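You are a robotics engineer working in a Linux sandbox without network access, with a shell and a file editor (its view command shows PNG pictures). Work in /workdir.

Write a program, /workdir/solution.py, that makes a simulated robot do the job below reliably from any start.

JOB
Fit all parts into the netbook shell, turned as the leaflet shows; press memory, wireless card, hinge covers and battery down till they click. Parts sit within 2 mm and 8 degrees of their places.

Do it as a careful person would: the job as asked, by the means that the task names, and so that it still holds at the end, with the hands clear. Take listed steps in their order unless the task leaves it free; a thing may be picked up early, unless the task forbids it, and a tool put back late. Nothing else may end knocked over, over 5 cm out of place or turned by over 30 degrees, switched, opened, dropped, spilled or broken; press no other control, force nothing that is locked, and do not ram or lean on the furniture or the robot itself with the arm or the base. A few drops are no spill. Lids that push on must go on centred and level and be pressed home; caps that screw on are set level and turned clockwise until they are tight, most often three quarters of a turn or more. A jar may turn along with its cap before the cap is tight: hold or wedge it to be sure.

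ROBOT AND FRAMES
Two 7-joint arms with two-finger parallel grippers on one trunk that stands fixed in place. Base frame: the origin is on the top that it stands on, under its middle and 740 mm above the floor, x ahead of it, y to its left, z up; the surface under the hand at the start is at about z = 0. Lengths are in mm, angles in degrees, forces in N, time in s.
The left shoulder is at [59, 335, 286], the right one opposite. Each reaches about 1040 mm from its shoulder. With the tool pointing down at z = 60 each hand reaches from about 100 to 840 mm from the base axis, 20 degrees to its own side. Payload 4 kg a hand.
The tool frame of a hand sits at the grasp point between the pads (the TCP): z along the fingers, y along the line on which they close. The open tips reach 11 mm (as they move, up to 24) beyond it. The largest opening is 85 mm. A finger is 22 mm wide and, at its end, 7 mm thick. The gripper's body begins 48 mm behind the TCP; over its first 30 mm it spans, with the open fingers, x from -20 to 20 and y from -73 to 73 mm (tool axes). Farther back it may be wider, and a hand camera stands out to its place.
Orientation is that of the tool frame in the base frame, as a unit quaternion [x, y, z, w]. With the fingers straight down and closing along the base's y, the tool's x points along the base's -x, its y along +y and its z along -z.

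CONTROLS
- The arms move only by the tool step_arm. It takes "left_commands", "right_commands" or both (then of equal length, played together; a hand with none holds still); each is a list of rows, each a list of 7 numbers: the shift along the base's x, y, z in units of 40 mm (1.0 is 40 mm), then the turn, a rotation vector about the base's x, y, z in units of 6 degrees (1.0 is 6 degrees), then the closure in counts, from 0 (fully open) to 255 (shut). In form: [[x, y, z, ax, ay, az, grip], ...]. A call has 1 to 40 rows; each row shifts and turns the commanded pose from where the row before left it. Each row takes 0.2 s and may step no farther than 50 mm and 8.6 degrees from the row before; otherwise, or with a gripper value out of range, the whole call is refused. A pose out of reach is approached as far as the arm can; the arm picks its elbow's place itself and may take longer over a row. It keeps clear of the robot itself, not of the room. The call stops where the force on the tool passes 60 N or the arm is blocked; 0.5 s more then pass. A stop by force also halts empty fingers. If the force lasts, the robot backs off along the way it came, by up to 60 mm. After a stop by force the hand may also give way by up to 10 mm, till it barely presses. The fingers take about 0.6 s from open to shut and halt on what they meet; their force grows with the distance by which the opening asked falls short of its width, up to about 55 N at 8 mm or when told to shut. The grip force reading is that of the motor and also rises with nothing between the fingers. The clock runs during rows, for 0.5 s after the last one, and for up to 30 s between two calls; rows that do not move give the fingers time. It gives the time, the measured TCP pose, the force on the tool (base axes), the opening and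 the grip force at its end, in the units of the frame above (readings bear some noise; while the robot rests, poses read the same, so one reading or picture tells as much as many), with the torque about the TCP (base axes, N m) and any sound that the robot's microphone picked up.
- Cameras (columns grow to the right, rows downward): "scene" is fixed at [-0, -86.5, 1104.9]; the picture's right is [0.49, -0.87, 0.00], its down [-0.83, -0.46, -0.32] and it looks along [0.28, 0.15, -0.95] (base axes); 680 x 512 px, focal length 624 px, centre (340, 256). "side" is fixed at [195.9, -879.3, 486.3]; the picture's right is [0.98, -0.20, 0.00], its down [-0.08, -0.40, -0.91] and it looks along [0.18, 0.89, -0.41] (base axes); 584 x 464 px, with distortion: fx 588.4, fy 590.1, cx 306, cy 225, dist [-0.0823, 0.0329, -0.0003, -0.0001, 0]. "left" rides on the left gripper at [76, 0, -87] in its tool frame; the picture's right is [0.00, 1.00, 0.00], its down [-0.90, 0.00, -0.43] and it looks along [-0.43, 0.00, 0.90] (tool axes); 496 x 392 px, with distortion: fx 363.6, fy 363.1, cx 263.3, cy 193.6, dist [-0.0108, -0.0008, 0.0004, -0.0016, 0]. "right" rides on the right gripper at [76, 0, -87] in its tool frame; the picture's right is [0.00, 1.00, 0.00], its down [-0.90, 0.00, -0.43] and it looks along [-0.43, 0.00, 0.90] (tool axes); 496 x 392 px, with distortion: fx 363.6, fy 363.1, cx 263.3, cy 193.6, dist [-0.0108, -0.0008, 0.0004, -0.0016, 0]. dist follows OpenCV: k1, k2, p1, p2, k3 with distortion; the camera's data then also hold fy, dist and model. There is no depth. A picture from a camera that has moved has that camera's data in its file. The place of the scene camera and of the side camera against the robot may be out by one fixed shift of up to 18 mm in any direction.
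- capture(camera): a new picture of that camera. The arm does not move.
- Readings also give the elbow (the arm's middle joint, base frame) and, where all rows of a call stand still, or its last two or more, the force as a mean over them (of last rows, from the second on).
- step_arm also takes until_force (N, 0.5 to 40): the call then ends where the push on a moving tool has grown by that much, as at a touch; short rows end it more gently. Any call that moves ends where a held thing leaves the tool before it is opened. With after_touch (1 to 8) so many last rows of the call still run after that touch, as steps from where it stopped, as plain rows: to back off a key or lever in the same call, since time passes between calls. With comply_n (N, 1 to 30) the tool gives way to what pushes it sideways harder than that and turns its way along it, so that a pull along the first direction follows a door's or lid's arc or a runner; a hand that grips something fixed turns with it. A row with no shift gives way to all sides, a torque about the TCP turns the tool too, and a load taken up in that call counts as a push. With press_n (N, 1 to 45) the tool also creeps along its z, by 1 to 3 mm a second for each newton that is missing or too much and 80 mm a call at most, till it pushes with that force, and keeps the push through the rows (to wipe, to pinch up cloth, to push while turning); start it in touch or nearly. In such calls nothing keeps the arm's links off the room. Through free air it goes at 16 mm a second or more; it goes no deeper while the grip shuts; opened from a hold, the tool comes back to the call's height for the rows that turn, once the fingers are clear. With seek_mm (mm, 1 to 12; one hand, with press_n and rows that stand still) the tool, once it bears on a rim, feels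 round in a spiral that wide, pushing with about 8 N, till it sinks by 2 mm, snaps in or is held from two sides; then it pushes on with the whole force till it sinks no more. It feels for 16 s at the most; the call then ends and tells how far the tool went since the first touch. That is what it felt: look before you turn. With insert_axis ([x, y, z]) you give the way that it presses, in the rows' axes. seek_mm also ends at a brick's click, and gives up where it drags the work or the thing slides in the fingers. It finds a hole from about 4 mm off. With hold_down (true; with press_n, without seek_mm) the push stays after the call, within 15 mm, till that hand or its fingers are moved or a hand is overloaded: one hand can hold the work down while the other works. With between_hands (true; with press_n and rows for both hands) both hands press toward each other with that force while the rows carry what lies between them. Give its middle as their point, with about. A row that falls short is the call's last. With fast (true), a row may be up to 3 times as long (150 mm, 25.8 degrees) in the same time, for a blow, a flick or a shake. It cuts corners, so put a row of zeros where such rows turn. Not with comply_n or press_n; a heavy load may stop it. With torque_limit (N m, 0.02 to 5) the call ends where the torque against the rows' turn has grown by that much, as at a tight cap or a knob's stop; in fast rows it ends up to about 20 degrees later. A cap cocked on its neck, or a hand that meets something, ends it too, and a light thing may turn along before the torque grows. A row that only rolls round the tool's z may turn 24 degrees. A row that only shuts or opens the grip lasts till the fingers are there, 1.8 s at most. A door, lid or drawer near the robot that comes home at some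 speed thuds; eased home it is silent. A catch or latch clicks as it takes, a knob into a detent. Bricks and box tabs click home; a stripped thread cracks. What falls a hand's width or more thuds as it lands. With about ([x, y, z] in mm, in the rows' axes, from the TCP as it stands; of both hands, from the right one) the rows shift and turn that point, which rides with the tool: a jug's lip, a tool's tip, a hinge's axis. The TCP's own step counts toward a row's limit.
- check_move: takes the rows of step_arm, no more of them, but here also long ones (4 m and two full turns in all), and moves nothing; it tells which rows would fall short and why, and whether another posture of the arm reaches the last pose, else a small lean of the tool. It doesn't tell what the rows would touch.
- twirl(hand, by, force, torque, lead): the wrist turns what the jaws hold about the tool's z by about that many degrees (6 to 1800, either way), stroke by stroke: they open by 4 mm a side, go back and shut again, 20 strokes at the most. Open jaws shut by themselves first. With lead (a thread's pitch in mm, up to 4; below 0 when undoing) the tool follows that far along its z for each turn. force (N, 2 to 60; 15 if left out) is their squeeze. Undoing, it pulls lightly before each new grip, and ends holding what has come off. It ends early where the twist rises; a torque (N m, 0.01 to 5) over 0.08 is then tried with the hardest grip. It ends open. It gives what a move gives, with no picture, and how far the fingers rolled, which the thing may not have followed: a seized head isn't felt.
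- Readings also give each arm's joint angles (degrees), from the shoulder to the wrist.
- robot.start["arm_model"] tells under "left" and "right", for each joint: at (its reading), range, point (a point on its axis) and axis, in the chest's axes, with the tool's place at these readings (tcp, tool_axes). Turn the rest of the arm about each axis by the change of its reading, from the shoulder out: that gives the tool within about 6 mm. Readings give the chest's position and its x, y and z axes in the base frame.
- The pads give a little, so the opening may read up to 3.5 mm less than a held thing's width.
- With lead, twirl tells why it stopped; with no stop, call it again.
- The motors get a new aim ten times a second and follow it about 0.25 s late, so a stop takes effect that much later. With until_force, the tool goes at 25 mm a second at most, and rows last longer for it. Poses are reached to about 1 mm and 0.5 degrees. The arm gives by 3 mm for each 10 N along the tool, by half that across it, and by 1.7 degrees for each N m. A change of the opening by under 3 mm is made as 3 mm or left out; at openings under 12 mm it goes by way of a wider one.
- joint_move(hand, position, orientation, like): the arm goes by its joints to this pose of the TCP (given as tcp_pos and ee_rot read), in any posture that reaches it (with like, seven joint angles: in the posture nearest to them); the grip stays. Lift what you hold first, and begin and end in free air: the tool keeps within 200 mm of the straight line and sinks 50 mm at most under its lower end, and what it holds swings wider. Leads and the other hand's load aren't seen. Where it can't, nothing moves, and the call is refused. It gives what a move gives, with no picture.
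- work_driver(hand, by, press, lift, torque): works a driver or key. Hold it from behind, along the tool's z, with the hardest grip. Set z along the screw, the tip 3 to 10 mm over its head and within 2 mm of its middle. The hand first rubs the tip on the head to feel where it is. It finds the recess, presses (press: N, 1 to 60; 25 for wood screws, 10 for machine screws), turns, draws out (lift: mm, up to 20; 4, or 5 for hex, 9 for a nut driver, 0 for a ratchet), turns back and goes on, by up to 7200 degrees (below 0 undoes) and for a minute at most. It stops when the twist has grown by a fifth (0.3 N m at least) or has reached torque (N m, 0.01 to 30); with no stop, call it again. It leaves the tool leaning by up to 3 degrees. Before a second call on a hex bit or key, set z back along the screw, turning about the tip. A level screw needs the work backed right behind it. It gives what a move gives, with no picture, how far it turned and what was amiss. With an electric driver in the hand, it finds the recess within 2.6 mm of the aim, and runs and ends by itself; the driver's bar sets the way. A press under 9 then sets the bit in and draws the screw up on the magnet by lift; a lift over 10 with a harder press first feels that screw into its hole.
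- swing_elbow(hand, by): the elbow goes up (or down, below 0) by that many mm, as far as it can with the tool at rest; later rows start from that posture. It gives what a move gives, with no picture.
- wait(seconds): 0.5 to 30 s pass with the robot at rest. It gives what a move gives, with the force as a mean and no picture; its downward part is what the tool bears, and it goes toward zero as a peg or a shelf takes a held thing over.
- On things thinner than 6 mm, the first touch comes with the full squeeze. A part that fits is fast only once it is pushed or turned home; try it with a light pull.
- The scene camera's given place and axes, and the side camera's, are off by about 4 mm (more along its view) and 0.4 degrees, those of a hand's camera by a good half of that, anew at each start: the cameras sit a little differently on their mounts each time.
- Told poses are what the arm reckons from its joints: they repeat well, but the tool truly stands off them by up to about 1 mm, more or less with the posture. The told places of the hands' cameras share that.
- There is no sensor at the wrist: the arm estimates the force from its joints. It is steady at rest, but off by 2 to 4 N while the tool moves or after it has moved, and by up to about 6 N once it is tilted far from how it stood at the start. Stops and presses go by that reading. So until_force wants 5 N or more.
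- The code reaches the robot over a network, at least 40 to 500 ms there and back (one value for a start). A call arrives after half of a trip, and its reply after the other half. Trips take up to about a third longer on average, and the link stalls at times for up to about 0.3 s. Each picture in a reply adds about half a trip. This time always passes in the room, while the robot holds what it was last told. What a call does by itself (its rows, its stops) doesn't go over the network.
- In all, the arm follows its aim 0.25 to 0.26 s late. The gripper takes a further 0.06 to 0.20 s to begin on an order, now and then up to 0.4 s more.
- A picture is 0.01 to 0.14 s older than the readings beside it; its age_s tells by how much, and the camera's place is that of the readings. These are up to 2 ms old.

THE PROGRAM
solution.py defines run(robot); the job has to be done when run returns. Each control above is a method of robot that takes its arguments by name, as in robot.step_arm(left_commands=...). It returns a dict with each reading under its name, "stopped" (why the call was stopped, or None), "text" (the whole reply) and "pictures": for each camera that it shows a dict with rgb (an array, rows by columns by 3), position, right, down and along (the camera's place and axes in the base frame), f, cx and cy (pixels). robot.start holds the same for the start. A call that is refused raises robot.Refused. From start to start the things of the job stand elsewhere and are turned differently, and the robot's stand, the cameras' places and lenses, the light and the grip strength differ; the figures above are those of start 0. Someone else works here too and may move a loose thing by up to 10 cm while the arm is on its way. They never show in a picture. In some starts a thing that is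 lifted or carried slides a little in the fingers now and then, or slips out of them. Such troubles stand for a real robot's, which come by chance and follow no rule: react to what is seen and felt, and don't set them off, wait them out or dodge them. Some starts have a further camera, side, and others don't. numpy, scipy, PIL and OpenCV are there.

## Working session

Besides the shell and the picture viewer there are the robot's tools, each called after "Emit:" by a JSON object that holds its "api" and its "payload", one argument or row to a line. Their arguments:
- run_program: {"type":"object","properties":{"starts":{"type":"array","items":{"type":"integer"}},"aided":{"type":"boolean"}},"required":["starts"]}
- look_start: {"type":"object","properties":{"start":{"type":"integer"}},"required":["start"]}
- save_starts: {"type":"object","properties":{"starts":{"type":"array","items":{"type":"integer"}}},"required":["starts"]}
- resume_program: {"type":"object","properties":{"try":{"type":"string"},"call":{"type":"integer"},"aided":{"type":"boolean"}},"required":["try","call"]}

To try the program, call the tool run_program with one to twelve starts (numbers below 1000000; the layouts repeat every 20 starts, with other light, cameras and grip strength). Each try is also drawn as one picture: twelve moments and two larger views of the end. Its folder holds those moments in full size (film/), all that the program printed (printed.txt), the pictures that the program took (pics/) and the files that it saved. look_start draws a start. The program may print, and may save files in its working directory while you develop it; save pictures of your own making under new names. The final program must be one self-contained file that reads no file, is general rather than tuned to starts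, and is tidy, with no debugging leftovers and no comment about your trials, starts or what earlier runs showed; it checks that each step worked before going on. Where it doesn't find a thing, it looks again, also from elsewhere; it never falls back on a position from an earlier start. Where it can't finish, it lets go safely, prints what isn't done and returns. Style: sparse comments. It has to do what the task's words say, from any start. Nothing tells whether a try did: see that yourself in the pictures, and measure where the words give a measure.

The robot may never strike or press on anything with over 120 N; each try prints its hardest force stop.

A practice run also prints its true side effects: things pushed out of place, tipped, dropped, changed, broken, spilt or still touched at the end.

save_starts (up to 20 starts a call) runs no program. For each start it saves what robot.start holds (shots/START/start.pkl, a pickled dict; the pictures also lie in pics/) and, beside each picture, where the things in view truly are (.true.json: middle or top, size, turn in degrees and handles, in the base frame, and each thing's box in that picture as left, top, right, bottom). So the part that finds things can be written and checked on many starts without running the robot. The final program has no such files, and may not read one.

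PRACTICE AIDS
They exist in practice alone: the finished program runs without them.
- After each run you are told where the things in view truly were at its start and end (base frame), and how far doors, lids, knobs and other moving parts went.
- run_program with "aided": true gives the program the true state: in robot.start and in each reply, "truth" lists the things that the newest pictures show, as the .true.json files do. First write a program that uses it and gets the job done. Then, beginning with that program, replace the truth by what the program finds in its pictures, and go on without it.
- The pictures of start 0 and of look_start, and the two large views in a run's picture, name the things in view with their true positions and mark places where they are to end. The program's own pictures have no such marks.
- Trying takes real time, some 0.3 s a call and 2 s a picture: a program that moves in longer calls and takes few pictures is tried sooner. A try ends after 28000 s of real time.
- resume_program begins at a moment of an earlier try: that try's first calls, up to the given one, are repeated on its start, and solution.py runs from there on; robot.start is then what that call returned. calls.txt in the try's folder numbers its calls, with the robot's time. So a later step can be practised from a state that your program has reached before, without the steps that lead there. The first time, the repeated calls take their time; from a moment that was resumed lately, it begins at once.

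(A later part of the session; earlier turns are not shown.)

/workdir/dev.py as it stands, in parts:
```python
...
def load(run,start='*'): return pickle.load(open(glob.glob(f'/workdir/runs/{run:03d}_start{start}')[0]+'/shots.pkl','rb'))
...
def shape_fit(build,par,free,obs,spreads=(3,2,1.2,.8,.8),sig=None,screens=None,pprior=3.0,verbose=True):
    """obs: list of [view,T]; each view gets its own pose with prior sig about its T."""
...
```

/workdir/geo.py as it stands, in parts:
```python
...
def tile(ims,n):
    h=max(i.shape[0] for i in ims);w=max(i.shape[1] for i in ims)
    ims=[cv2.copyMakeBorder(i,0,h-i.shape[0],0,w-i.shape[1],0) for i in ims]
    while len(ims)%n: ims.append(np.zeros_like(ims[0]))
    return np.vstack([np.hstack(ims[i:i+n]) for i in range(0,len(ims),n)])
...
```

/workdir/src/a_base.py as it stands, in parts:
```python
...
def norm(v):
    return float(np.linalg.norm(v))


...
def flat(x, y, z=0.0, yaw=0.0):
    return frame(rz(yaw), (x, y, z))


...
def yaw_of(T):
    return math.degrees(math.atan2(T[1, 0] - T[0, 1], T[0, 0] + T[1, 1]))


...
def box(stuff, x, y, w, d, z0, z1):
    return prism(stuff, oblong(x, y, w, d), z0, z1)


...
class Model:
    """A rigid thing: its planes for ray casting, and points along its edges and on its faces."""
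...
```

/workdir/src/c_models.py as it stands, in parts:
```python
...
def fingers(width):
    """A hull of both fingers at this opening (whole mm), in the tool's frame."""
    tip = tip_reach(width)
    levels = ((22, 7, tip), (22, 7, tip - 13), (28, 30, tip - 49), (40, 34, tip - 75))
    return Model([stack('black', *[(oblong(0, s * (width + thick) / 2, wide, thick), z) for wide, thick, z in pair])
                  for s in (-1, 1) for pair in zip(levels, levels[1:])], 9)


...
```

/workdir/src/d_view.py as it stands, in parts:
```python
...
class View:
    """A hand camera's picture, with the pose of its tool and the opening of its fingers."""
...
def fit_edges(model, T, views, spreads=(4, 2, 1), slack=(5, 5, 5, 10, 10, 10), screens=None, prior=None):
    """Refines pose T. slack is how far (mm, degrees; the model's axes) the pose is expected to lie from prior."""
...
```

View /workdir/start0/pics/000_scene.png

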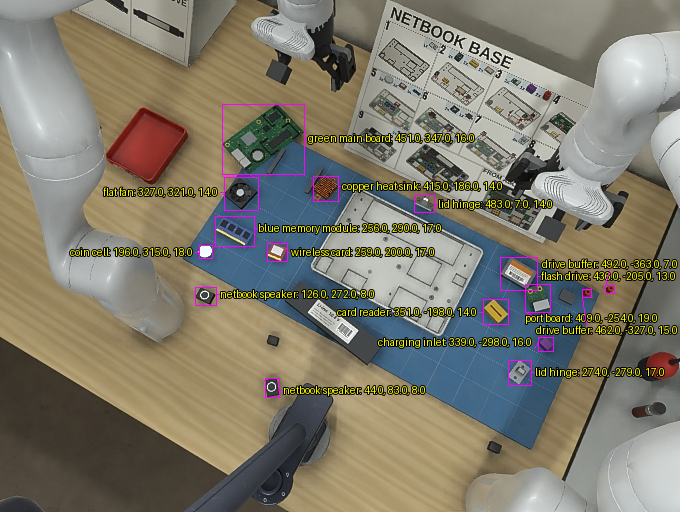

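```bash
cd /workdir && sed -n 70,105p src/j_job.py; cat geo.py; cat m4.py; ls runs; ls runs/007_start0 | head; grep -n "=====" runs/007_start0/log.txt
```

```text
            fit = self.refit(base, views, (2, 1), (0.4, 0.4, 0.2, 0.2, 0.2, 20 / base.kind.model.radius))
            note('base', fit, base.pose)
            self.put(base, fit.pose)
        return True

    def take(self, thing, plan):
        """Picks thing up. Returns 'held', or 'barred' if the arm can't do this plan, or 'lost'."""
        hand = self.use(plan.hand)
        hand.open_to(plan.width + 2 * plan.spare)
        tool, end = thing.pose @ plan.grasp, plan.target @ plan.grasp
        before = hand.lifted(backed(tool, 30), thing.middle[2] + 22)
        if not hand.travel(before) or not hand.can([backed(tool, 15), tool, raised(tool, 30), raised(end, 30), end]):
            return 'barred'
        tag('pregrasp')
        self.views.append(hand.look())
        fit = self.refit(thing, self.views[-1:], (3, 1.5, 1), (1, 1, 1, 2, 2, 2))
        note('pregrasp', fit, thing.pose)
        if fit.score < 0.3:
            return 'lost'
        fit = self.refit(thing, self.views, (1.5, 1), (1, 1, 1, 2, 2, 2))
        note('all', fit, thing.pose)
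        thing.pose = fit.pose
        tool = thing.pose @ plan.grasp
        near = backed(tool, max(0.0, -apply(inv(tool), thing.kind.model.corners)[:, 2].min() + tip_reach(plan.width)) + 3)
        hand.move(hand.command_for(backed(near, 6)), hand.command_for(near), step=12)
        for _ in range(3):
            if norm(hand.pose[:3, 3] - near[:3, 3]) < 0.5:
                break
            hand.home_in(near)
        hand.move(hand.command_for(tool), step=3, until_force=8)
        if abs(hand.pose[2, 3] - tool[2, 3]) > 0.35:
            hand.move(hand.command_for(tool), step=3, until_force=8)
        note('at grasp', twist_between(tool, hand.pose))
        hand.jaws(plan.width - 6)
        hold = inv(hand.pose) @ thing.pose
        if not -4.5 < hand.width - plan.width < 1.5:
import numpy as np, cv2, json
def ray(c,uv):
    K=np.array([[c['f'],0,c['cx']],[0,c.get('fy',c['f']),c['cy']],[0,0,1.]])
    n=cv2.undistortPoints(np.array(uv,float).reshape(-1,1,2),K,np.array(c.get('dist',[0,0,0,0,0]),float)).reshape(-1,2)
    R=np.array([c['right'],c['down'],c['along']],float)
    d=np.c_[n,np.ones(len(n))]@R
    return np.array(c['position'],float),d/np.linalg.norm(d,axis=1)[:,None]
def tri(obs):
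    A=np.zeros((3,3));b=np.zeros(3)
    for c,uv in obs:
        o,d=ray(c,uv);M=np.eye(3)-np.outer(d[0],d[0]);A+=M;b+=M@o
    return np.linalg.solve(A,b)
def onz(c,uv,z):
    o,d=ray(c,uv);return o+d*((z-o[2])/d[:,2])[:,None]
def proj(c,P):
    R=np.array([c['right'],c['down'],c['along']],float);q=(np.array(P,float).reshape(-1,3)-c['position'])@R.T
    K=np.array([[c['f'],0,c['cx']],[0,c.get('fy',c['f']),c['cy']],[0,0,1.]])
    return cv2.projectPoints(q.reshape(-1,1,3),np.zeros(3),np.zeros(3),K,np.array(c.get('dist',[0]*5),float))[0].reshape(-1,2)
def tile(ims,n):
    h=max(i.shape[0] for i in ims);w=max(i.shape[1] for i in ims)
    ims=[cv2.copyMakeBorder(i,0,h-i.shape[0],0,w-i.shape[1],0) for i in ims]
    while len(ims)%n: ims.append(np.zeros_like(ims[0]))
    return np.vstack([np.hstack(ims[i:i+n]) for i in range(0,len(ims),n)])
def ortho(c,T,x0,x1,y0,y1,z,s,grid=10):
    xs=np.arange(x0,x1,1/s)+.5/s;ys=np.arange(y1,y0,-1/s)-.5/s
    X,Y=np.meshgrid(xs,ys);P=np.c_[X.ravel(),Y.ravel(),np.full(X.size,z)]@T[:3,:3].T+T[:3,3]
    uv=proj(c,P).reshape(*X.shape,2).astype(np.float32)
    im=cv2.remap(np.ascontiguousarray(c['rgb'][:,:,::-1]),uv[...,0],uv[...,1],cv2.INTER_CUBIC)
    if grid:
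        for x in np.arange(np.ceil(x0/grid)*grid,x1,grid):
            for y in np.arange(np.ceil(y0/grid)*grid,y1,grid):
                cv2.circle(im,(int((x-x0)*s),int((y1-y)*s)),1,(255,0,255),-1)
            cv2.putText(im,'%d'%x,(int((x-x0)*s)-10,12),0,.4,(0,255,255))
        for y in np.arange(np.ceil(y0/grid)*grid,y1,grid): cv2.putText(im,'%d'%y,(0,int((y1-y)*s)+4),0,.4,(0,255,255))
    return im
def pose(x,y,z,yaw):
    T=np.eye(4);a=np.radians(yaw);T[:2,:2]=[[np.cos(a),-np.sin(a)],[np.sin(a),np.cos(a)]];T[:3,3]=x,y,z;return T
from dev import *
HAND=Model([box('black',0,s*54,26,26,-60,12) for s in(-1,1)]+[box('black',0,s*60,44,30,-70,-22) for s in(-1,1)],50)
scr=lambda v:[(HAND,v.tool)]
def calib(pics,T):
    from scipy.optimize import least_squares
    V=[View(p) for p in pics]
    CO=[inv(v.camera)@fit_edges(SHELL,T,[v],(7,4,2,1),(3,3,3,.3,.3,.5),scr).pose for v in V]
    P=Model(pad_solids(85.1),1.5);fs=[fit_edges(P,v.tool,[v],(8,5,3,1.5,1),(3,3,3,.3,.3,.3)) for v in V]
    f=max(fs,key=lambda f:f.score);v=V[fs.index(f)];CF=inv(v.camera)@f.pose
    def res(x):
        X=nudged(MOUNT,x[:6]);O=nudged(T,x[6:])
        return np.r_[np.concatenate([twist_between(v.tool,O@inv(c)@inv(X))/[.3,.3,.3,.05,.05,.05] for v,c in zip(V,CO)]),x[:6]/[3,3,3,.3,.3,.3],(X@CF)[:3,3]/[.5,.2,.15]]
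    r=least_squares(res,np.zeros(12),loss='soft_l1');print('calib',r.x,r.fun[-3:],[round(f.score,2) for f in fs])
    return nudged(MOUNT,r.x[:6])
def side_mark(stuff,outline,x):
    return mark(stuff,outline,abs(x)).moved(frame(np.array([[0,0,np.sign(x)],[np.sign(x),0,0],[0,1,0]])))
def holes(xy,z,d,D=None):
    return [mark('gold',circle(x,y,D),z) for x,y in xy if D]+[mark('hole',circle(x,y,d,12),z,2) for x,y in xy]
def brackets(x,y,w,d,arm,z0,z1):
    return [b for s in(-1,1) for b in [box('black',x+s*(w/2+1),y,2,d+4,z0,z1)]+[box('black',x+s*(w-arm)/2,y+t*(d/2+1),arm,2,z0,z1) for t in(-1,1)]]
D={}
D['coin']=(dict(d=24,h=5),lambda p:[prism('metal',circle(0,0,p['d'],24),0,p['h'])],(246,315,15,-90),['d','h'])
D['sink']=(dict(w=34,d=34,h=12,e=2,ew=12,L=58,hx=23,hd=4.6,b=3,ft=1),lambda p:[box('copper',0,0,p['w'],p['d'],0,p['b']),box('copper',0,0,p['L'],p['ew'],0,p['e'])]+[box('copper',x,0,p['ft'],p['d'],p['b'],p['h']) for x in np.linspace(-1,1,11)*(p['w']-p['ft'])/2]+holes([(-p['hx'],0),(p['hx'],0)],p['e'],p['hd']),(373,212,8,-95),None)
D['fan']=(dict(w=45,h=10.5,o=40,l=12,lz=10.5),lambda p:[box('black',0,0,p['w'],p['w'],0,p['h']),mark('hole',circle(0,0,p['o'],24),p['h']),mark('black',circle(0,0,16),p['h'],2),mark('metal',circle(0,0,p['l']),p['lz'],3)],(365,322,8,58),None)
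D['mem']=(dict(w=68,d=30,t=2.5,h=4,cx=16.3,cy=3.5,cw=11,cd=13,gy=-12.5,gw=64,gd=3.6),lambda p:[box('blue',0,0,p['w'],p['d'],0,p['t']),mark('gold',oblong(0,p['gy'],p['gw'],p['gd']),p['t'])]+[box('black',k*p['cx'],p['cy'],p['cw'],p['cd'],p['t'],p['h']) for k in(-1.5,-.5,.5,1.5)],(306,290,15,-90),None)
D['wifi']=(dict(w=30,d=27,t=2.5,h=4,cy=3,cw=20,cd=15,gy=-11,gw=26,gd=3.6),lambda p:[box('red',0,0,p['w'],p['d'],0,p['t']),mark('gold',oblong(0,p['gy'],p['gw'],p['gd']),p['t']),box('metal',0,p['cy'],p['cw'],p['cd'],p['t'],p['h'])],(309,200,15,-84),None)
D['spk']=(dict(w=20,d=28,h=15,o=16,i=13,z=15),lambda p:[box('black',0,0,p['w'],p['d'],0,p['h']),mark('metal',circle(0,0,p['o'],20),p['z']),mark('black',circle(0,0,p['i'],20),p['z'],2)],(154,60,0,37),None)
D['drive']=(dict(w=54,d=39,h=10,lw=42,ld=29,o=8),lambda p:[box('metal',0,0,p['w'],p['d'],0,p['h']),mark('label',oblong(0,0,p['lw'],p['ld']),p['h']),mark('orange',oblong(0,(p['ld']-p['o'])/2,p['lw'],p['o']),p['h'],2)],(486,-205,8,-94),None)
D['reader']=(dict(w=36,d=24,h=11,sw=26,sd=2.6,sy=0),lambda p:[box('yellow',0,0,p['w'],p['d'],0,p['h']),mark('black',oblong(0,p['sy'],p['sw'],p['sd']),p['h'])],(419,-192,8,-83),None)
D['inlet']=(dict(w=18,d=14,h=15,z=9.5,hd=5),lambda p:[box('purple',0,0,p['w'],p['d'],0,p['h'])]+[side_mark('black',circle(0,p['z'],p['hd'],12),s*p['w']/2) for s in(-1,1)],(346,-307,8,163),None)
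D['hinge']=(dict(w=24,d=36,t=2,h=18,bw=14,bd=10,tw=10,td=6,c=15,hy=12,hd=4.6),lambda p:[box('metal',0,0,p['w'],p['d'],0,p['t']),stack('metal',(oblong(0,0,p['bw'],p['bd']),p['t']),(oblong(0,0,p['bw'],p['bd']),p['c']),(oblong(0,0,p['tw'],p['td']),p['h']))]+holes([(0,-p['hy']),(0,p['hy'])],p['t'],p['hd']),(373,-261,8,-175),None)
D['buf']=(dict(d=11,h=13,hd=4.5),lambda p:[prism('red',circle(0,0,p['d'],20),0,p['h'])]+holes([(0,0)],p['h'],p['hd']),(418,-284,8,22),None)
D['port']=(dict(w=44,d=34,t=1.8,h=12,bx=14,bw=15,bd=27,hx=-15,hy=9,hd=4.6,D=9),lambda p:[box('green',0,0,p['w'],p['d'],0,p['t']),box('metal',p['bx'],0,p['bw'],p['bd'],p['t'],p['h'])]+holes([(p['hx'],-p['hy']),(p['hx'],p['hy'])],p['t'],p['hd'],p['D']),(522,-342,10,28),None)
D['board']=(dict(w=140,d=86,t=2,hx1=-62,hx2=16,hx3=62,hy1=35,hy3=-1,hd=4.6,D=9.5,cx=-22,cy=17,cw=24,ch=3.5,px=23,ph=11,kx=-32,ky=-24,ki=25,kh=6,kd=20,kz=3,mx=24,my=-24,mw=68.8,md=30.8,ma=15,mh=6.5,mpw=50,mpd=16,mph=3.5,wx=46,wy=22,ww=30.8,wd=27.8,wa=5,wpw=22,wpd=16,ax=-62,aw=16,ay=-4,ad=24,ah=14,by=-26,bd=17,bh=14,qx=18,qy=12,qw=12,qh=3),
 lambda p:[box('green',0,0,p['w'],p['d'],0,p['t']),box('label',p['cx'],p['cy'],p['cw'],p['cw'],p['t'],p['ch']),prism('metal',circle(p['kx'],p['ky'],p['kd'],20),p['t'],p['kz']),box('black',p['mx'],p['my'],p['mpw'],p['mpd'],p['t'],p['mph']),box('black',p['wx'],p['wy'],p['wpw'],p['wpd'],p['t'],p['mph']),box('metal',p['ax'],p['ay'],p['aw'],p['ad'],p['t'],p['ah']),box('metal',p['ax'],p['by'],p['aw'],p['bd'],p['t'],p['bh']),box('black',p['qx'],p['qy'],p['qw'],p['qw'],p['t'],p['qh'])]
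 +[peg('hole',p['cx']+s*p['px'],p['cy'],p['t'],p['ph']) for s in(-1,1)]+ring('black',circle(p['kx'],p['ky'],p['ki']),circle(p['kx'],p['ky'],p['ki']+4),p['t'],p['kh'])+brackets(p['mx'],p['my'],p['mw'],p['md'],p['ma'],p['t'],p['mh'])+brackets(p['wx'],p['wy'],p['ww'],p['wd'],p['wa'],p['t'],p['mh'])+holes([(p['hx1'],p['hy1']),(p['hx2'],p['hy1']),(p['hx3'],p['hy3'])],p['t'],p['hd'],p['D']),(469,255,15,-90),None)
if __name__=='__main__':
    S=load(4);X={h:calib([s for s in S if s['tag']=='shell'+h[0].upper()],flat(403,0,7.6,-90)) for h in('left','right')}
    pickle.dump(X,open('X18.pkl','wb'));ims=[]
    for n,(par,b,P,free) in D.items():
        V=[View(s,X[s['hand']]) for s in S if s['tag']==n];T=flat(*P);m=Model(b(par),1.5)
        T0=[T] if n!='port' else [nudged(T,[0,0,0,20*np.cos(a),20*np.sin(a),0]) for a in np.arange(8)*np.pi/4]
        T=max((fit_edges(m,t,V,(6,3,1.5),(3,3,3,8,8,5) if n=='port' else (3,3,3,.2,.2,3),scr) for t in T0),key=lambda f:f.score).pose
        for it in range(3):
            print(n,T[:3,3],end=' ') if it==2 else 0
            par,Ts=shape_fit(b,par,free or list(par),[[v,T] for v in V],screens=scr,verbose=it==2,spreads=(3,1.5,1) if it<2 else (1,.8),sig=[.3,.3,.3,.08,.08,.08],pprior=1.5)
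            m=Model(b(par),1.5);T=fit_edges(m,T,V,(1.5,1),(3,3,3,8,8,5) if n=='port' else (3,3,3,.2,.2,3),scr).pose
        if n=='board': big=draw(V[2],[(m,Ts[2])],4,900,scr)
        else: ims.append(draw(V[2],[(m,Ts[2])],5,300,scr))
    cv2.imwrite('v/a.png',np.hstack([tile(ims,4),big])[:,:2000])
002_start0
003_start0
004_start18
005_start0
005_start1
006_start0
007_start0
calls.txt
film
film.png
log.txt
pics
printed.txt
shots.pkl
solution.py
17:===== speaker
125:===== speaker
200:===== card reader
289:===== flash drive
361:===== port board
420:===== charging inlet
486:===== drive buffer
572:===== drive buffer
656:===== main board
816:===== coin cell
819:    note('=====',seat.kind.name);j.fill(seat)
```

```bash
cd /workdir && python3 -c "
import json,glob
for s in (0,):
    for f in sorted(glob.glob(f'shots/{s}/pics/*scene*.true.json')):
        d=json.load(open(f))
        for t in (d if isinstance(d,list) else d['things']): print(t)
"; grep -n "foam\|Board\|take lost" -i runs/007_start0/log.txt | head -20; tail -30 runs/007_start0/calls.txt
```

```text
{'name': 'green main board', 'centre': [451.0, 347.0, 16.0], 'size': [140.0, 86.0, 15.0], 'yaw': -20.0, 'tilt': 0, 'foot_top_z': [8.0, 23.0], 'box': [222, 104, 304, 174]}
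{'name': 'coin cell', 'centre': [196.0, 315.0, 18.0], 'size': [24.0, 24.0, 5.0], 'yaw': -90.0, 'tilt': 0, 'foot_top_z': [15.0, 20.0], 'box': [199, 245, 212, 258]}
{'name': 'copper heat sink', 'centre': [415.0, 186.0, 14.0], 'size': [58.0, 34.0, 12.0], 'yaw': 170.0, 'tilt': 0, 'foot_top_z': [8.0, 20.0], 'box': [313, 176, 338, 201]}
{'name': 'flat fan', 'centre': [327.0, 321.0, 14.0], 'size': [45.0, 45.0, 11.0], 'yaw': -101.0, 'tilt': 0, 'foot_top_z': [8.0, 19.0], 'box': [224, 177, 258, 210]}
{'name': 'port board', 'centre': [409.0, -254.0, 19.0], 'size': [44.0, 34.0, 12.0], 'yaw': -136.0, 'tilt': 14, 'foot_top_z': [8.0, 30.0], 'box': [525, 284, 550, 312]}
{'name': 'flash drive', 'centre': [436.0, -205.0, 13.0], 'size': [54.0, 39.0, 10.0], 'yaw': -94.0, 'tilt': 0, 'foot_top_z': [8.0, 18.0], 'box': [500, 257, 537, 290]}
{'name': 'card reader', 'centre': [351.0, -198.0, 14.0], 'size': [36.0, 24.0, 11.0], 'yaw': -110.0, 'tilt': 0, 'foot_top_z': [8.0, 19.0], 'box': [483, 299, 508, 324]}
{'name': 'charging inlet', 'centre': [339.0, -298.0, 16.0], 'size': [18.0, 14.0, 15.0], 'yaw': -108.0, 'tilt': 0, 'foot_top_z': [8.0, 23.0], 'box': [538, 337, 553, 351]}
{'name': 'netbook speaker', 'centre': [126.0, 272.0, 8.0], 'size': [20.0, 28.0, 15.0], 'yaw': -176.0, 'tilt': 0, 'foot_top_z': [0.0, 15.0], 'box': [195, 287, 216, 305]}
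{'name': 'drive buffer', 'centre': [462.0, -327.0, 15.0], 'size': [11.0, 11.0, 13.0], 'yaw': 0.0, 'tilt': 0, 'foot_top_z': [8.0, 21.0], 'box': [582, 289, 591, 297]}
{'name': 'lid hinge', 'centre': [483.0, 7.0, 14.0], 'size': [24.0, 36.0, 18.0], 'yaw': 2.0, 'tilt': 34, 'foot_top_z': [0.0, 29.0], 'box': [414, 195, 434, 212]}
{'name': 'netbook speaker', 'centre': [44.0, 83.0, 8.0], 'size': [20.0, 28.0, 15.0], 'yaw': -50.0, 'tilt': 0, 'foot_top_z': [0.0, 15.0], 'box': [265, 378, 279, 397]}
{'name': 'drive buffer', 'centre': [492.0, -363.0, 7.0], 'size': [11.0, 11.0, 13.0], 'yaw': -107.0, 'tilt': 0, 'foot_top_z': [0.0, 13.0], 'box': [605, 285, 614, 293]}
{'name': 'lid hinge', 'centre': [274.0, -279.0, 17.0], 'size': [24.0, 36.0, 18.0], 'yaw': 80.0, 'tilt': 0, 'foot_top_z': [8.0, 26.0], 'box': [508, 360, 531, 385]}
{'name': 'blue memory module', 'centre': [256.0, 290.0, 17.0], 'size': [68.0, 30.0, 4.0], 'yaw': -90.0, 'tilt': 0, 'foot_top_z': [15.0, 19.0], 'box': [215, 216, 254, 246]}
{'name': 'wireless card', 'centre': [259.0, 200.0, 17.0], 'size': [30.0, 27.0, 4.0], 'yaw': -84.0, 'tilt': 0, 'foot_top_z': [15.0, 19.0], 'box': [267, 243, 287, 261]}
9:inspect port board s0.63 n512 [-0.87  0.26 -0.24  0.51 14.4  -0.1 ]
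361:===== port board
369:inspect port board s0.69 n493 [  0.35  -0.04  -5.79  -0.13 -13.17  -0.22]
370:PLAN port board ('right', np.float64(1.2), 16, 4.0, 'seat', array([13.  ,  0.  , 29.45]), 1.2758381250136779, 0.1576268686989124)
419:CHECK port board s0.74 n466 [ 0.32  0.19 -0.12  0.68 -0.04  0.11]
656:===== main board
671:inspect main board s0.58 n1000 [ 0.12  0.59 -1.55  0.11  0.06 -0.3 ]
672:PLAN main board ('left', np.float64(2.2), 34.8, 4.0, 'seat', array([  3.  , -24.  ,  25.66]), 0.13197644782911766, 0.07498758461173338)
691:take lost
698:inspect main board s0.58 n1000 [ 0.21  0.15 -0.11  0.03 -0.15 -0.02]
699:PLAN main board ('left', np.float64(2.2), 34.8, 4.0, 'seat', array([  3.  , -24.  ,  25.66]), 0.26117499598964855, 0.07498758461173338)
715:take lost
722:inspect main board s0.59 n1000 [ 0.12 -0.11 -0.44  0.07  0.22  0.05]
723:PLAN main board ('left', np.float64(2.2), 34.8, 4.0, 'seat', array([  3.  , -24.  ,  25.66]), 0.19803256915696466, 0.07498758461173338)
739:take lost
746:inspect main board s0.59 n1000 [ 0.07 -0.56 -0.14 -0.11  0.14 -0.06]
747:PLAN main board ('left', np.float64(2.2), 34.8, 4.0, 'seat', array([  3.  , -24.  ,  25.66]), 0.23353926976710682, 0.07498758461173338)
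764:take lost
771:inspect main board s0.57 n1000 [-0.02  0.14 -0.28  0.17  0.33  0.48]
772:PLAN main board ('left', np.float64(2.2), 34.8, 4.0, 'seat', array([  3.  , -24.  ,  25.66]), 0.23616664034005908, 0.07498758461173338)
532 705.2 s capture
533 707.3 s step_arm
534 709.0 s step_arm
535 710.4 s step_arm
536 711.8 s step_arm
537 712.9 s step_arm
538 714.1 s step_arm
539 715.1 s step_arm
540 717.0 s step_arm
541 717.4 s check_move
542 719.0 s step_arm
543 719.4 s capture
544 719.9 s check_move
545 723.6 s step_arm
546 723.9 s capture
547 724.5 s check_move
548 728.2 s step_arm
549 728.5 s check_move
550 728.9 s capture
551 731.0 s step_arm
552 732.8 s step_arm
553 734.7 s step_arm
554 736.5 s step_arm
555 738.4 s step_arm
556 739.8 s step_arm
557 741.2 s step_arm
558 742.3 s step_arm
559 744.2 s step_arm
560 745.2 s step_arm
561 747.1 s step_arm
```

```bash
cd /workdir && sed -n 656,692p runs/007_start0/log.txt | cut -c1-200; python3 -c "
from dev import *
S=load(7)
idx=[i for i,s in enumerate(S) if s['tag'] in('inspect','pregrasp')][-3:]
ims=[cv2.resize(S[i]['rgb'][:,:,::-1],None,fx=1.3,fy=1.3) for i in idx]
cv2.imwrite('v/a.png',tile(ims,3));print(idx)
"
```

```text
===== main board
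  #439 check right hand would fall short: row 1, 2, 3, 4, 5, 6, 7, 8, 9 (row 1: joint 6, 7 at its end (1 is at the shoulder); short by 74.0 mm and 0.0 degrees; another posture of the arm reaches the l
  #440 check right hand would fall short: row 2 (row 2: joint 6, 7 at its end (1 is at the shoulder); short by 35.0 mm and 0.0 degrees; another posture of the arm reaches the last pose)
  #441 check right hand would fall short: row 1, 2, 3, 4 (row 1: joint 6, 7 at its end (1 is at the shoulder); short by 62.0 mm and 0.0 degrees; another posture of the arm reaches the last pose)
  #442 check right hand would fall short: row 1, 2, 3, 4, 5, 6, 7 (row 1: joint 6, 7 at its end (1 is at the shoulder); short by 32.0 mm and 0.0 degrees; another posture of the arm reaches the last po
  #443 check every row is in reach
  #444 t581 step r 40 g1 [398.0, -274.1, 345.4] F [0.5, 0.8, 1.2] w 85.1 0.0 q [-48, 38, -104, 94, -142, -96, 58]  
  #445 t584 step r 14 g1 [226.1, -697.8, 345.0] F [2.7, -0.1, -0.2] w 85.1 0.1 q [-113, 46, -101, 84, -134, -102, 133]  
  #446 t588 swin r 0 g [226.5, -697.5, 344.7] F [1.9, 0.3, 1.3] w 85.1 0.1 q [-98, 17, -44, 84, -168, -83, 167] {'hand': 'right', 'by': 108.67583789837175} 
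  #447 check every row is in reach
  #448 t592 step l 14 g1 [477.5, 346.5, 142.5] F [-0.7, -0.3, 0.7] w 85.1 0.1 q [-3, 26, 0, 106, 0, 48, 3]  
  #449 pic 99 left inspect
  #450 check every row is in reach
  #451 t596 step l 14 g1 [459.7, 292.8, 132.8] F [0.6, 0.3, 2.3] w 85.1 0.1 q [4, 30, -15, 105, 24, 55, 46]  
  #452 pic 100 left inspect
inspect main board s0.58 n1000 [ 0.12  0.59 -1.55  0.11  0.06 -0.3 ]
PLAN main board ('left', np.float64(2.2), 34.8, 4.0, 'seat', array([  3.  , -24.  ,  25.66]), 0.13197644782911766, 0.07498758461173338)
  #453 check every row is in reach
  #454 t600 step l 12 g127 [445.0, 322.8, 62.6] F [-0.5, -1.6, 2.6] w 42.9 0.1 q [-3, 32, -5, 117, 5, 31, 15]  
  #455 check every row is in reach
  #456 pic 101 left pregrasp
pregrasp s0.53 n500 [-0.07  0.01  0.42  0.1  -0.02 -0.06]
all s0.55 n1500 [-0.05  0.01  0.16  0.09 -0.03 -0.03]
  #457 t603 step l 5 g127 [446.4, 323.1, 42.1] F [0.5, -0.8, 3.4] w 42.9 0.0 q [-2, 35, -4, 117, 5, 28, 14]  
  #458 t605 step l 5 g127 [445.4, 322.6, 43.2] F [-1.0, -1.0, 2.6] w 42.9 0.0 q [-2, 35, -4, 117, 5, 28, 14]  
  #459 t607 step l 5 g127 [445.6, 323.0, 41.9] F [0.7, -0.3, 1.8] w 42.9 0.0 q [-2, 35, -4, 118, 6, 27, 14]  
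  #460 t609 step l 5 g127 [445.1, 322.7, 43.6] F [-0.6, -1.2, 2.7] w 42.9 0.2 q [-2, 35, -4, 118, 5, 27, 14]  
  #461 t611 step l 6 g127 [446.1, 323.3, 37.1] F [-0.7, -1.4, 2.3] w 42.9 0.1 q [-2, 36, -4, 118, 6, 26, 14] {'until_force': 8} ["stopped in row 5 (left hand): the force on the tool changed by as much
  #462 t612 step l 4 g127 [446.2, 322.7, 37.1] F [-2.1, -0.1, 2.7] w 42.9 0.2 q [-2, 36, -4, 118, 6, 26, 14] {'until_force': 8} ["stopped in row 3 (left hand): the force on the tool changed by as much
at grasp [ 0.75  0.06 -4.49  0.04  0.1  -0.18]
  #463 t613 step l 1 g169 [446.5, 322.2, 38.4] F [-1.8, -2.1, 3.5] w 28.8 0.4 q [-2, 36, -4, 118, 5, 27, 14]  
  #464 t614 step l 1 g169 [446.6, 322.3, 38.4] F [-2.0, -2.0, 4.4] w 28.8 0.2 q [-2, 36, -4, 118, 5, 26, 14]  
  #465 t616 step l 1 g127 [446.4, 322.6, 37.0] F [-1.2, -0.8, 3.4] w 42.9 0.0 q [-2, 36, -4, 118, 5, 26, 14]  
  #466 t617 step l 1 g127 [446.4, 322.6, 37.0] F [-1.2, -0.7, 3.0] w 42.9 0.1 q [-2, 36, -4, 118, 5, 26, 14]  
  #467 t619 step l 5 g127 [446.3, 322.3, 66.8] F [-0.9, -0.9, 0.2] w 42.9 0.1 q [-2, 32, -5, 117, 5, 31, 14]  
take lost
  #468 check every row is in reach
[114, 115, 116]
```

View /workdir/v/a.png

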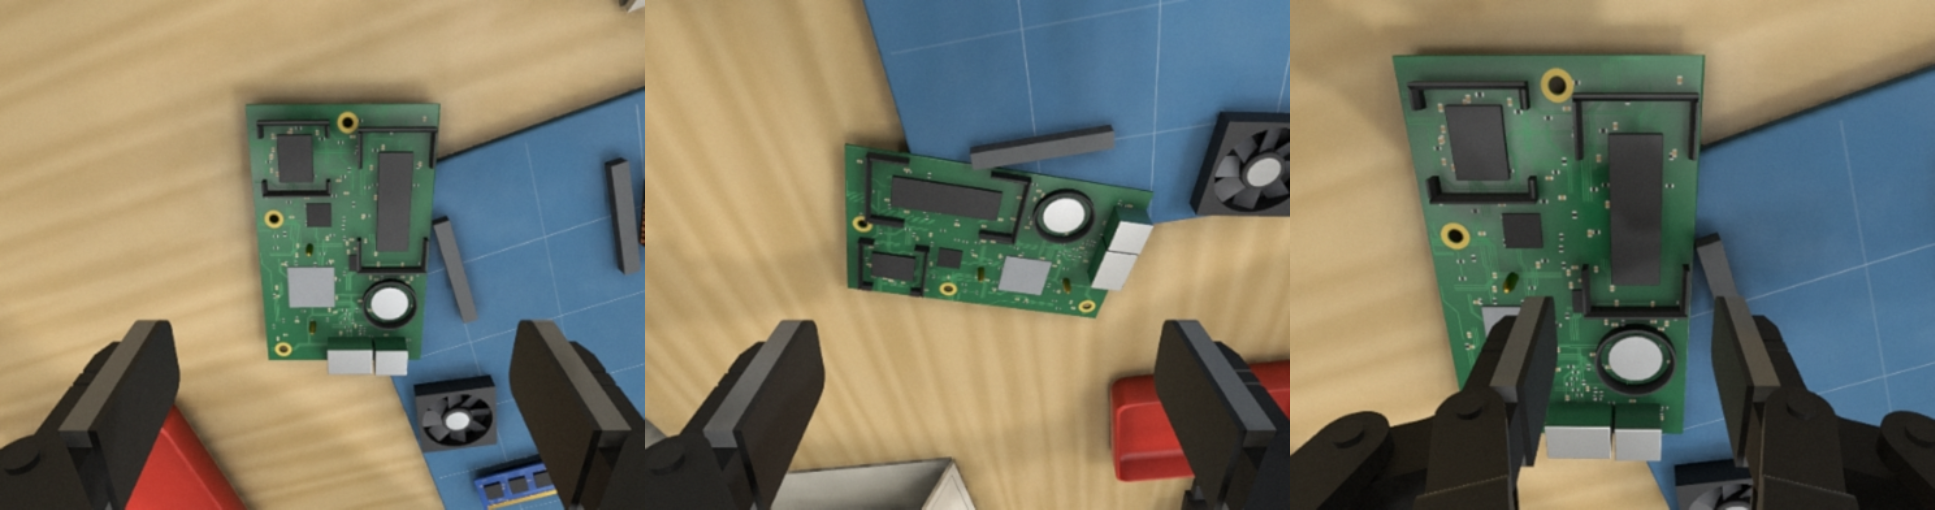

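```bash
cd /workdir && cat > m7.py <<'EOF'
from dev import *
S=load(7);M=pickle.load(open('mounts.pkl','rb'));X={'left':M[0],'right':M[1]}
V=lambda i:View(S[i],X[S[i]['hand']],S[i]['width'])
scr=lambda v:[(fingers(round(v.width)),v.tool,1.)]
def onplane(v,uv,z):
    d=np.r_[(np.array(uv)-v.c)/v.f,1]@v.camera[:3,:3].T;o=v.camera[:3,3];return o+d*(z-o[2])/d[2]
v=V(114)
for a,b in(((442,220),(469,318)),((618,162),(630,270))):
    a,b=[onplane(v,np.array(p)/1.3,15) for p in(a,b)];print(a,b,norm(a-b),np.degrees(np.arctan2(*(b-a)[1::-1])))
    T=flat(*(a+b)[:2]/2,8,np.degrees(np.arctan2(*(b-a)[1::-1])))
    bd=lambda p:[box('grey',0,0,p['w'],p['d'],0,p['h'])];par=dict(w=60,d=8,h=7)
    Vs=[V(i) for i in(114,115,111,112)]
    T=fit_edges(Model(bd(par)),T,Vs,(4,2,1),(3,3,.1,.1,.1,4),scr).pose
    par,Ts=shape_fit(bd,par,list(par),[[v,T] for v in Vs],screens=scr,sig=[.3,.3,.1,.08,.08,.08]);print(T[:3,3],yaw_of(T))
for i,s in enumerate(S):
    if s['tag'] in('inspect',): print(i,s['hand'],np.array(s['position']).round(),end=' | ')
EOF
python3 m7.py; grep -n "CHECK\|^down\|^inspect" runs/007_start0/log.txt | head -40
```

```text
[450.65 296.41  15.  ] [392.1  297.62  15.  ] 58.559918799524645 178.81534900487804
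rms 0.14 w=59.97(0.17) d=7.84(0.08) h=6.58(0.16)
[419.43 297.05   7.9 ] -179.9121302596355
[450.37 214.76  15.  ] [392.09 215.35  15.  ] 58.28227810918707 179.42197683117308
rms 0.17 w=59.85(0.26) d=7.95(0.10) h=6.77(0.19)
[419.72 213.45   8.  ] -179.92972219549455
0 right [ 371. -189.  179.] | 1 right [ 480. -229.  178.] | 2 right [521.  70. 169.] | 3 right [401.  78. 146.] | 4 right [162. 261. 171.] | 5 right [145. 241. 170.] | 7 right [272. 207. 166.] | 8 right [256.  92. 144.] | 15 right [ 99. 174. 137.] | 16 right [-25. 208. 183.] | 27 right [ 388. -134.  168.] | 28 right [ 451. -236.  146.] | 42 right [ 420. -281.  177.] | 43 right [ 513. -205.  177.] | 54 right [ 420. -330.  178.] | 55 right [ 480. -230.  178.] | 64 right [ 416. -365.  141.] | 65 right [ 435. -265.  141.] | 73 right [ 512. -372.  158.] | 74 right [ 539. -263.  137.] | 86 right [ 502. -375.  164.] | 87 right [ 571. -301.  129.] | 99 left [553. 347. 230.] | 100 left [476. 200. 199.] | 102 left [546. 311. 226.] | 103 left [425. 199. 195.] | 105 left [547. 312. 225.] | 106 left [424. 199. 195.] | 108 left [546. 312. 225.] | 109 left [425. 199. 195.] | 111 left [547. 311. 225.] | 112 left [424. 199. 195.] | 114 left [547. 311. 226.] | 115 left [424. 199. 195.] | 9:inspect port board s0.63 n512 [-0.87  0.26 -0.24  0.51 14.4  -0.1 ]
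16:inspect hinge s0.59 n451 [-4.96 -1.01  1.01  0.67 32.51 -0.66]
25:inspect speaker s0.87 n258 [ 0.21  0.35  0.11 -0.32  0.08  0.05]
60:inspect speaker s0.79 n307 [ 0.62 -0.34 -0.09 -0.42  0.03 -0.41]
88:down [0.24 0.01 0.82] [ 1.1 -1.2  5.2]
124:CHECK speaker s0.76 n280 [ 0.23 -0.02  0.95  0.03  0.34 -0.57]
134:inspect speaker s0.80 n334 [ 0.63 -0.23 -0.36 -0.21  0.46 -0.68]
184:down [0.09 0.19 1.1 ] [ 0.8 -0.7  0. ]
199:CHECK speaker s0.80 n274 [-0.14  0.01  0.91 -0.12 -0.23 -0.21]
209:inspect card reader s0.85 n285 [ 0.44 -0.05 -0.28 -0.88 -0.24 -0.53]
244:down [-0.34 -0.12  1.7 ] [ 1.8 -0.8  8.6]
274:down [0.33 0.48 1.21] [ 1.3 -0.4  9. ]
288:CHECK card reader s0.82 n245 [-0.21 -0.34  0.37 -0.98  0.51 -0.1 ]
297:inspect flash drive s0.76 n481 [ 0.22 -0.43 -0.15 -0.09  0.65 -0.3 ]
346:down [ 0.13 -0.13  0.7 ] [2.2 0.7 0.3]
360:CHECK flash drive s0.79 n448 [-0.13  0.01  0.53  0.05  0.23  0.32]
369:inspect port board s0.69 n493 [  0.35  -0.04  -5.79  -0.13 -13.17  -0.22]
405:down [-0.05 -0.41 -0.43] [2.  0.  4.6]
419:CHECK port board s0.74 n466 [ 0.32  0.19 -0.12  0.68 -0.04  0.11]
429:inspect charging inlet s0.59 n256 [ 0.35  0.03 -0.22  0.15  0.04 -0.43]
464:down [ 0.58 -0.05  1.24] [ 0.9 -0.7  6.2]
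485:CHECK charging inlet s0.64 n165 [-0.07  0.17  0.69 -0.    0.29  0.06]
494:inspect drive buffer s0.85 n122 [-0.07 -0.67 -0.82 -0.12 -0.21  0.54]
532:down [-0.37 -0.31  6.95] [2.2 0.  0.7]
546:down [ 0.03  0.06 -0.35] [ 3.2 -0.2  5.6]
571:CHECK drive buffer s0.84 n91 [ 0.13  0.23 -0.5  -0.46  0.14 -0.57]
580:inspect drive buffer s0.86 n96 [ 0.69 -0.39 -1.33 -0.16  0.57  0.45]
620:down [-0.03 -0.59  6.38] [0.8 0.5 1.1]
634:down [-0.05 -0.17 -0.7 ] [2.7 0.2 3. ]
655:CHECK drive buffer s0.84 n102 [-0.29 -0.07 -0.15  0.3   0.14 -0.31]
671:inspect main board s0.58 n1000 [ 0.12  0.59 -1.55  0.11  0.06 -0.3 ]
698:inspect main board s0.58 n1000 [ 0.21  0.15 -0.11  0.03 -0.15 -0.02]
722:inspect main board s0.59 n1000 [ 0.12 -0.11 -0.44  0.07  0.22  0.05]
746:inspect main board s0.59 n1000 [ 0.07 -0.56 -0.14 -0.11  0.14 -0.06]
771:inspect main board s0.57 n1000 [-0.02  0.14 -0.28  0.17  0.33  0.48]
795:inspect main board s0.59 n1000 [ 0.27 -0.23  0.28  0.02 -0.02  0.07]
```

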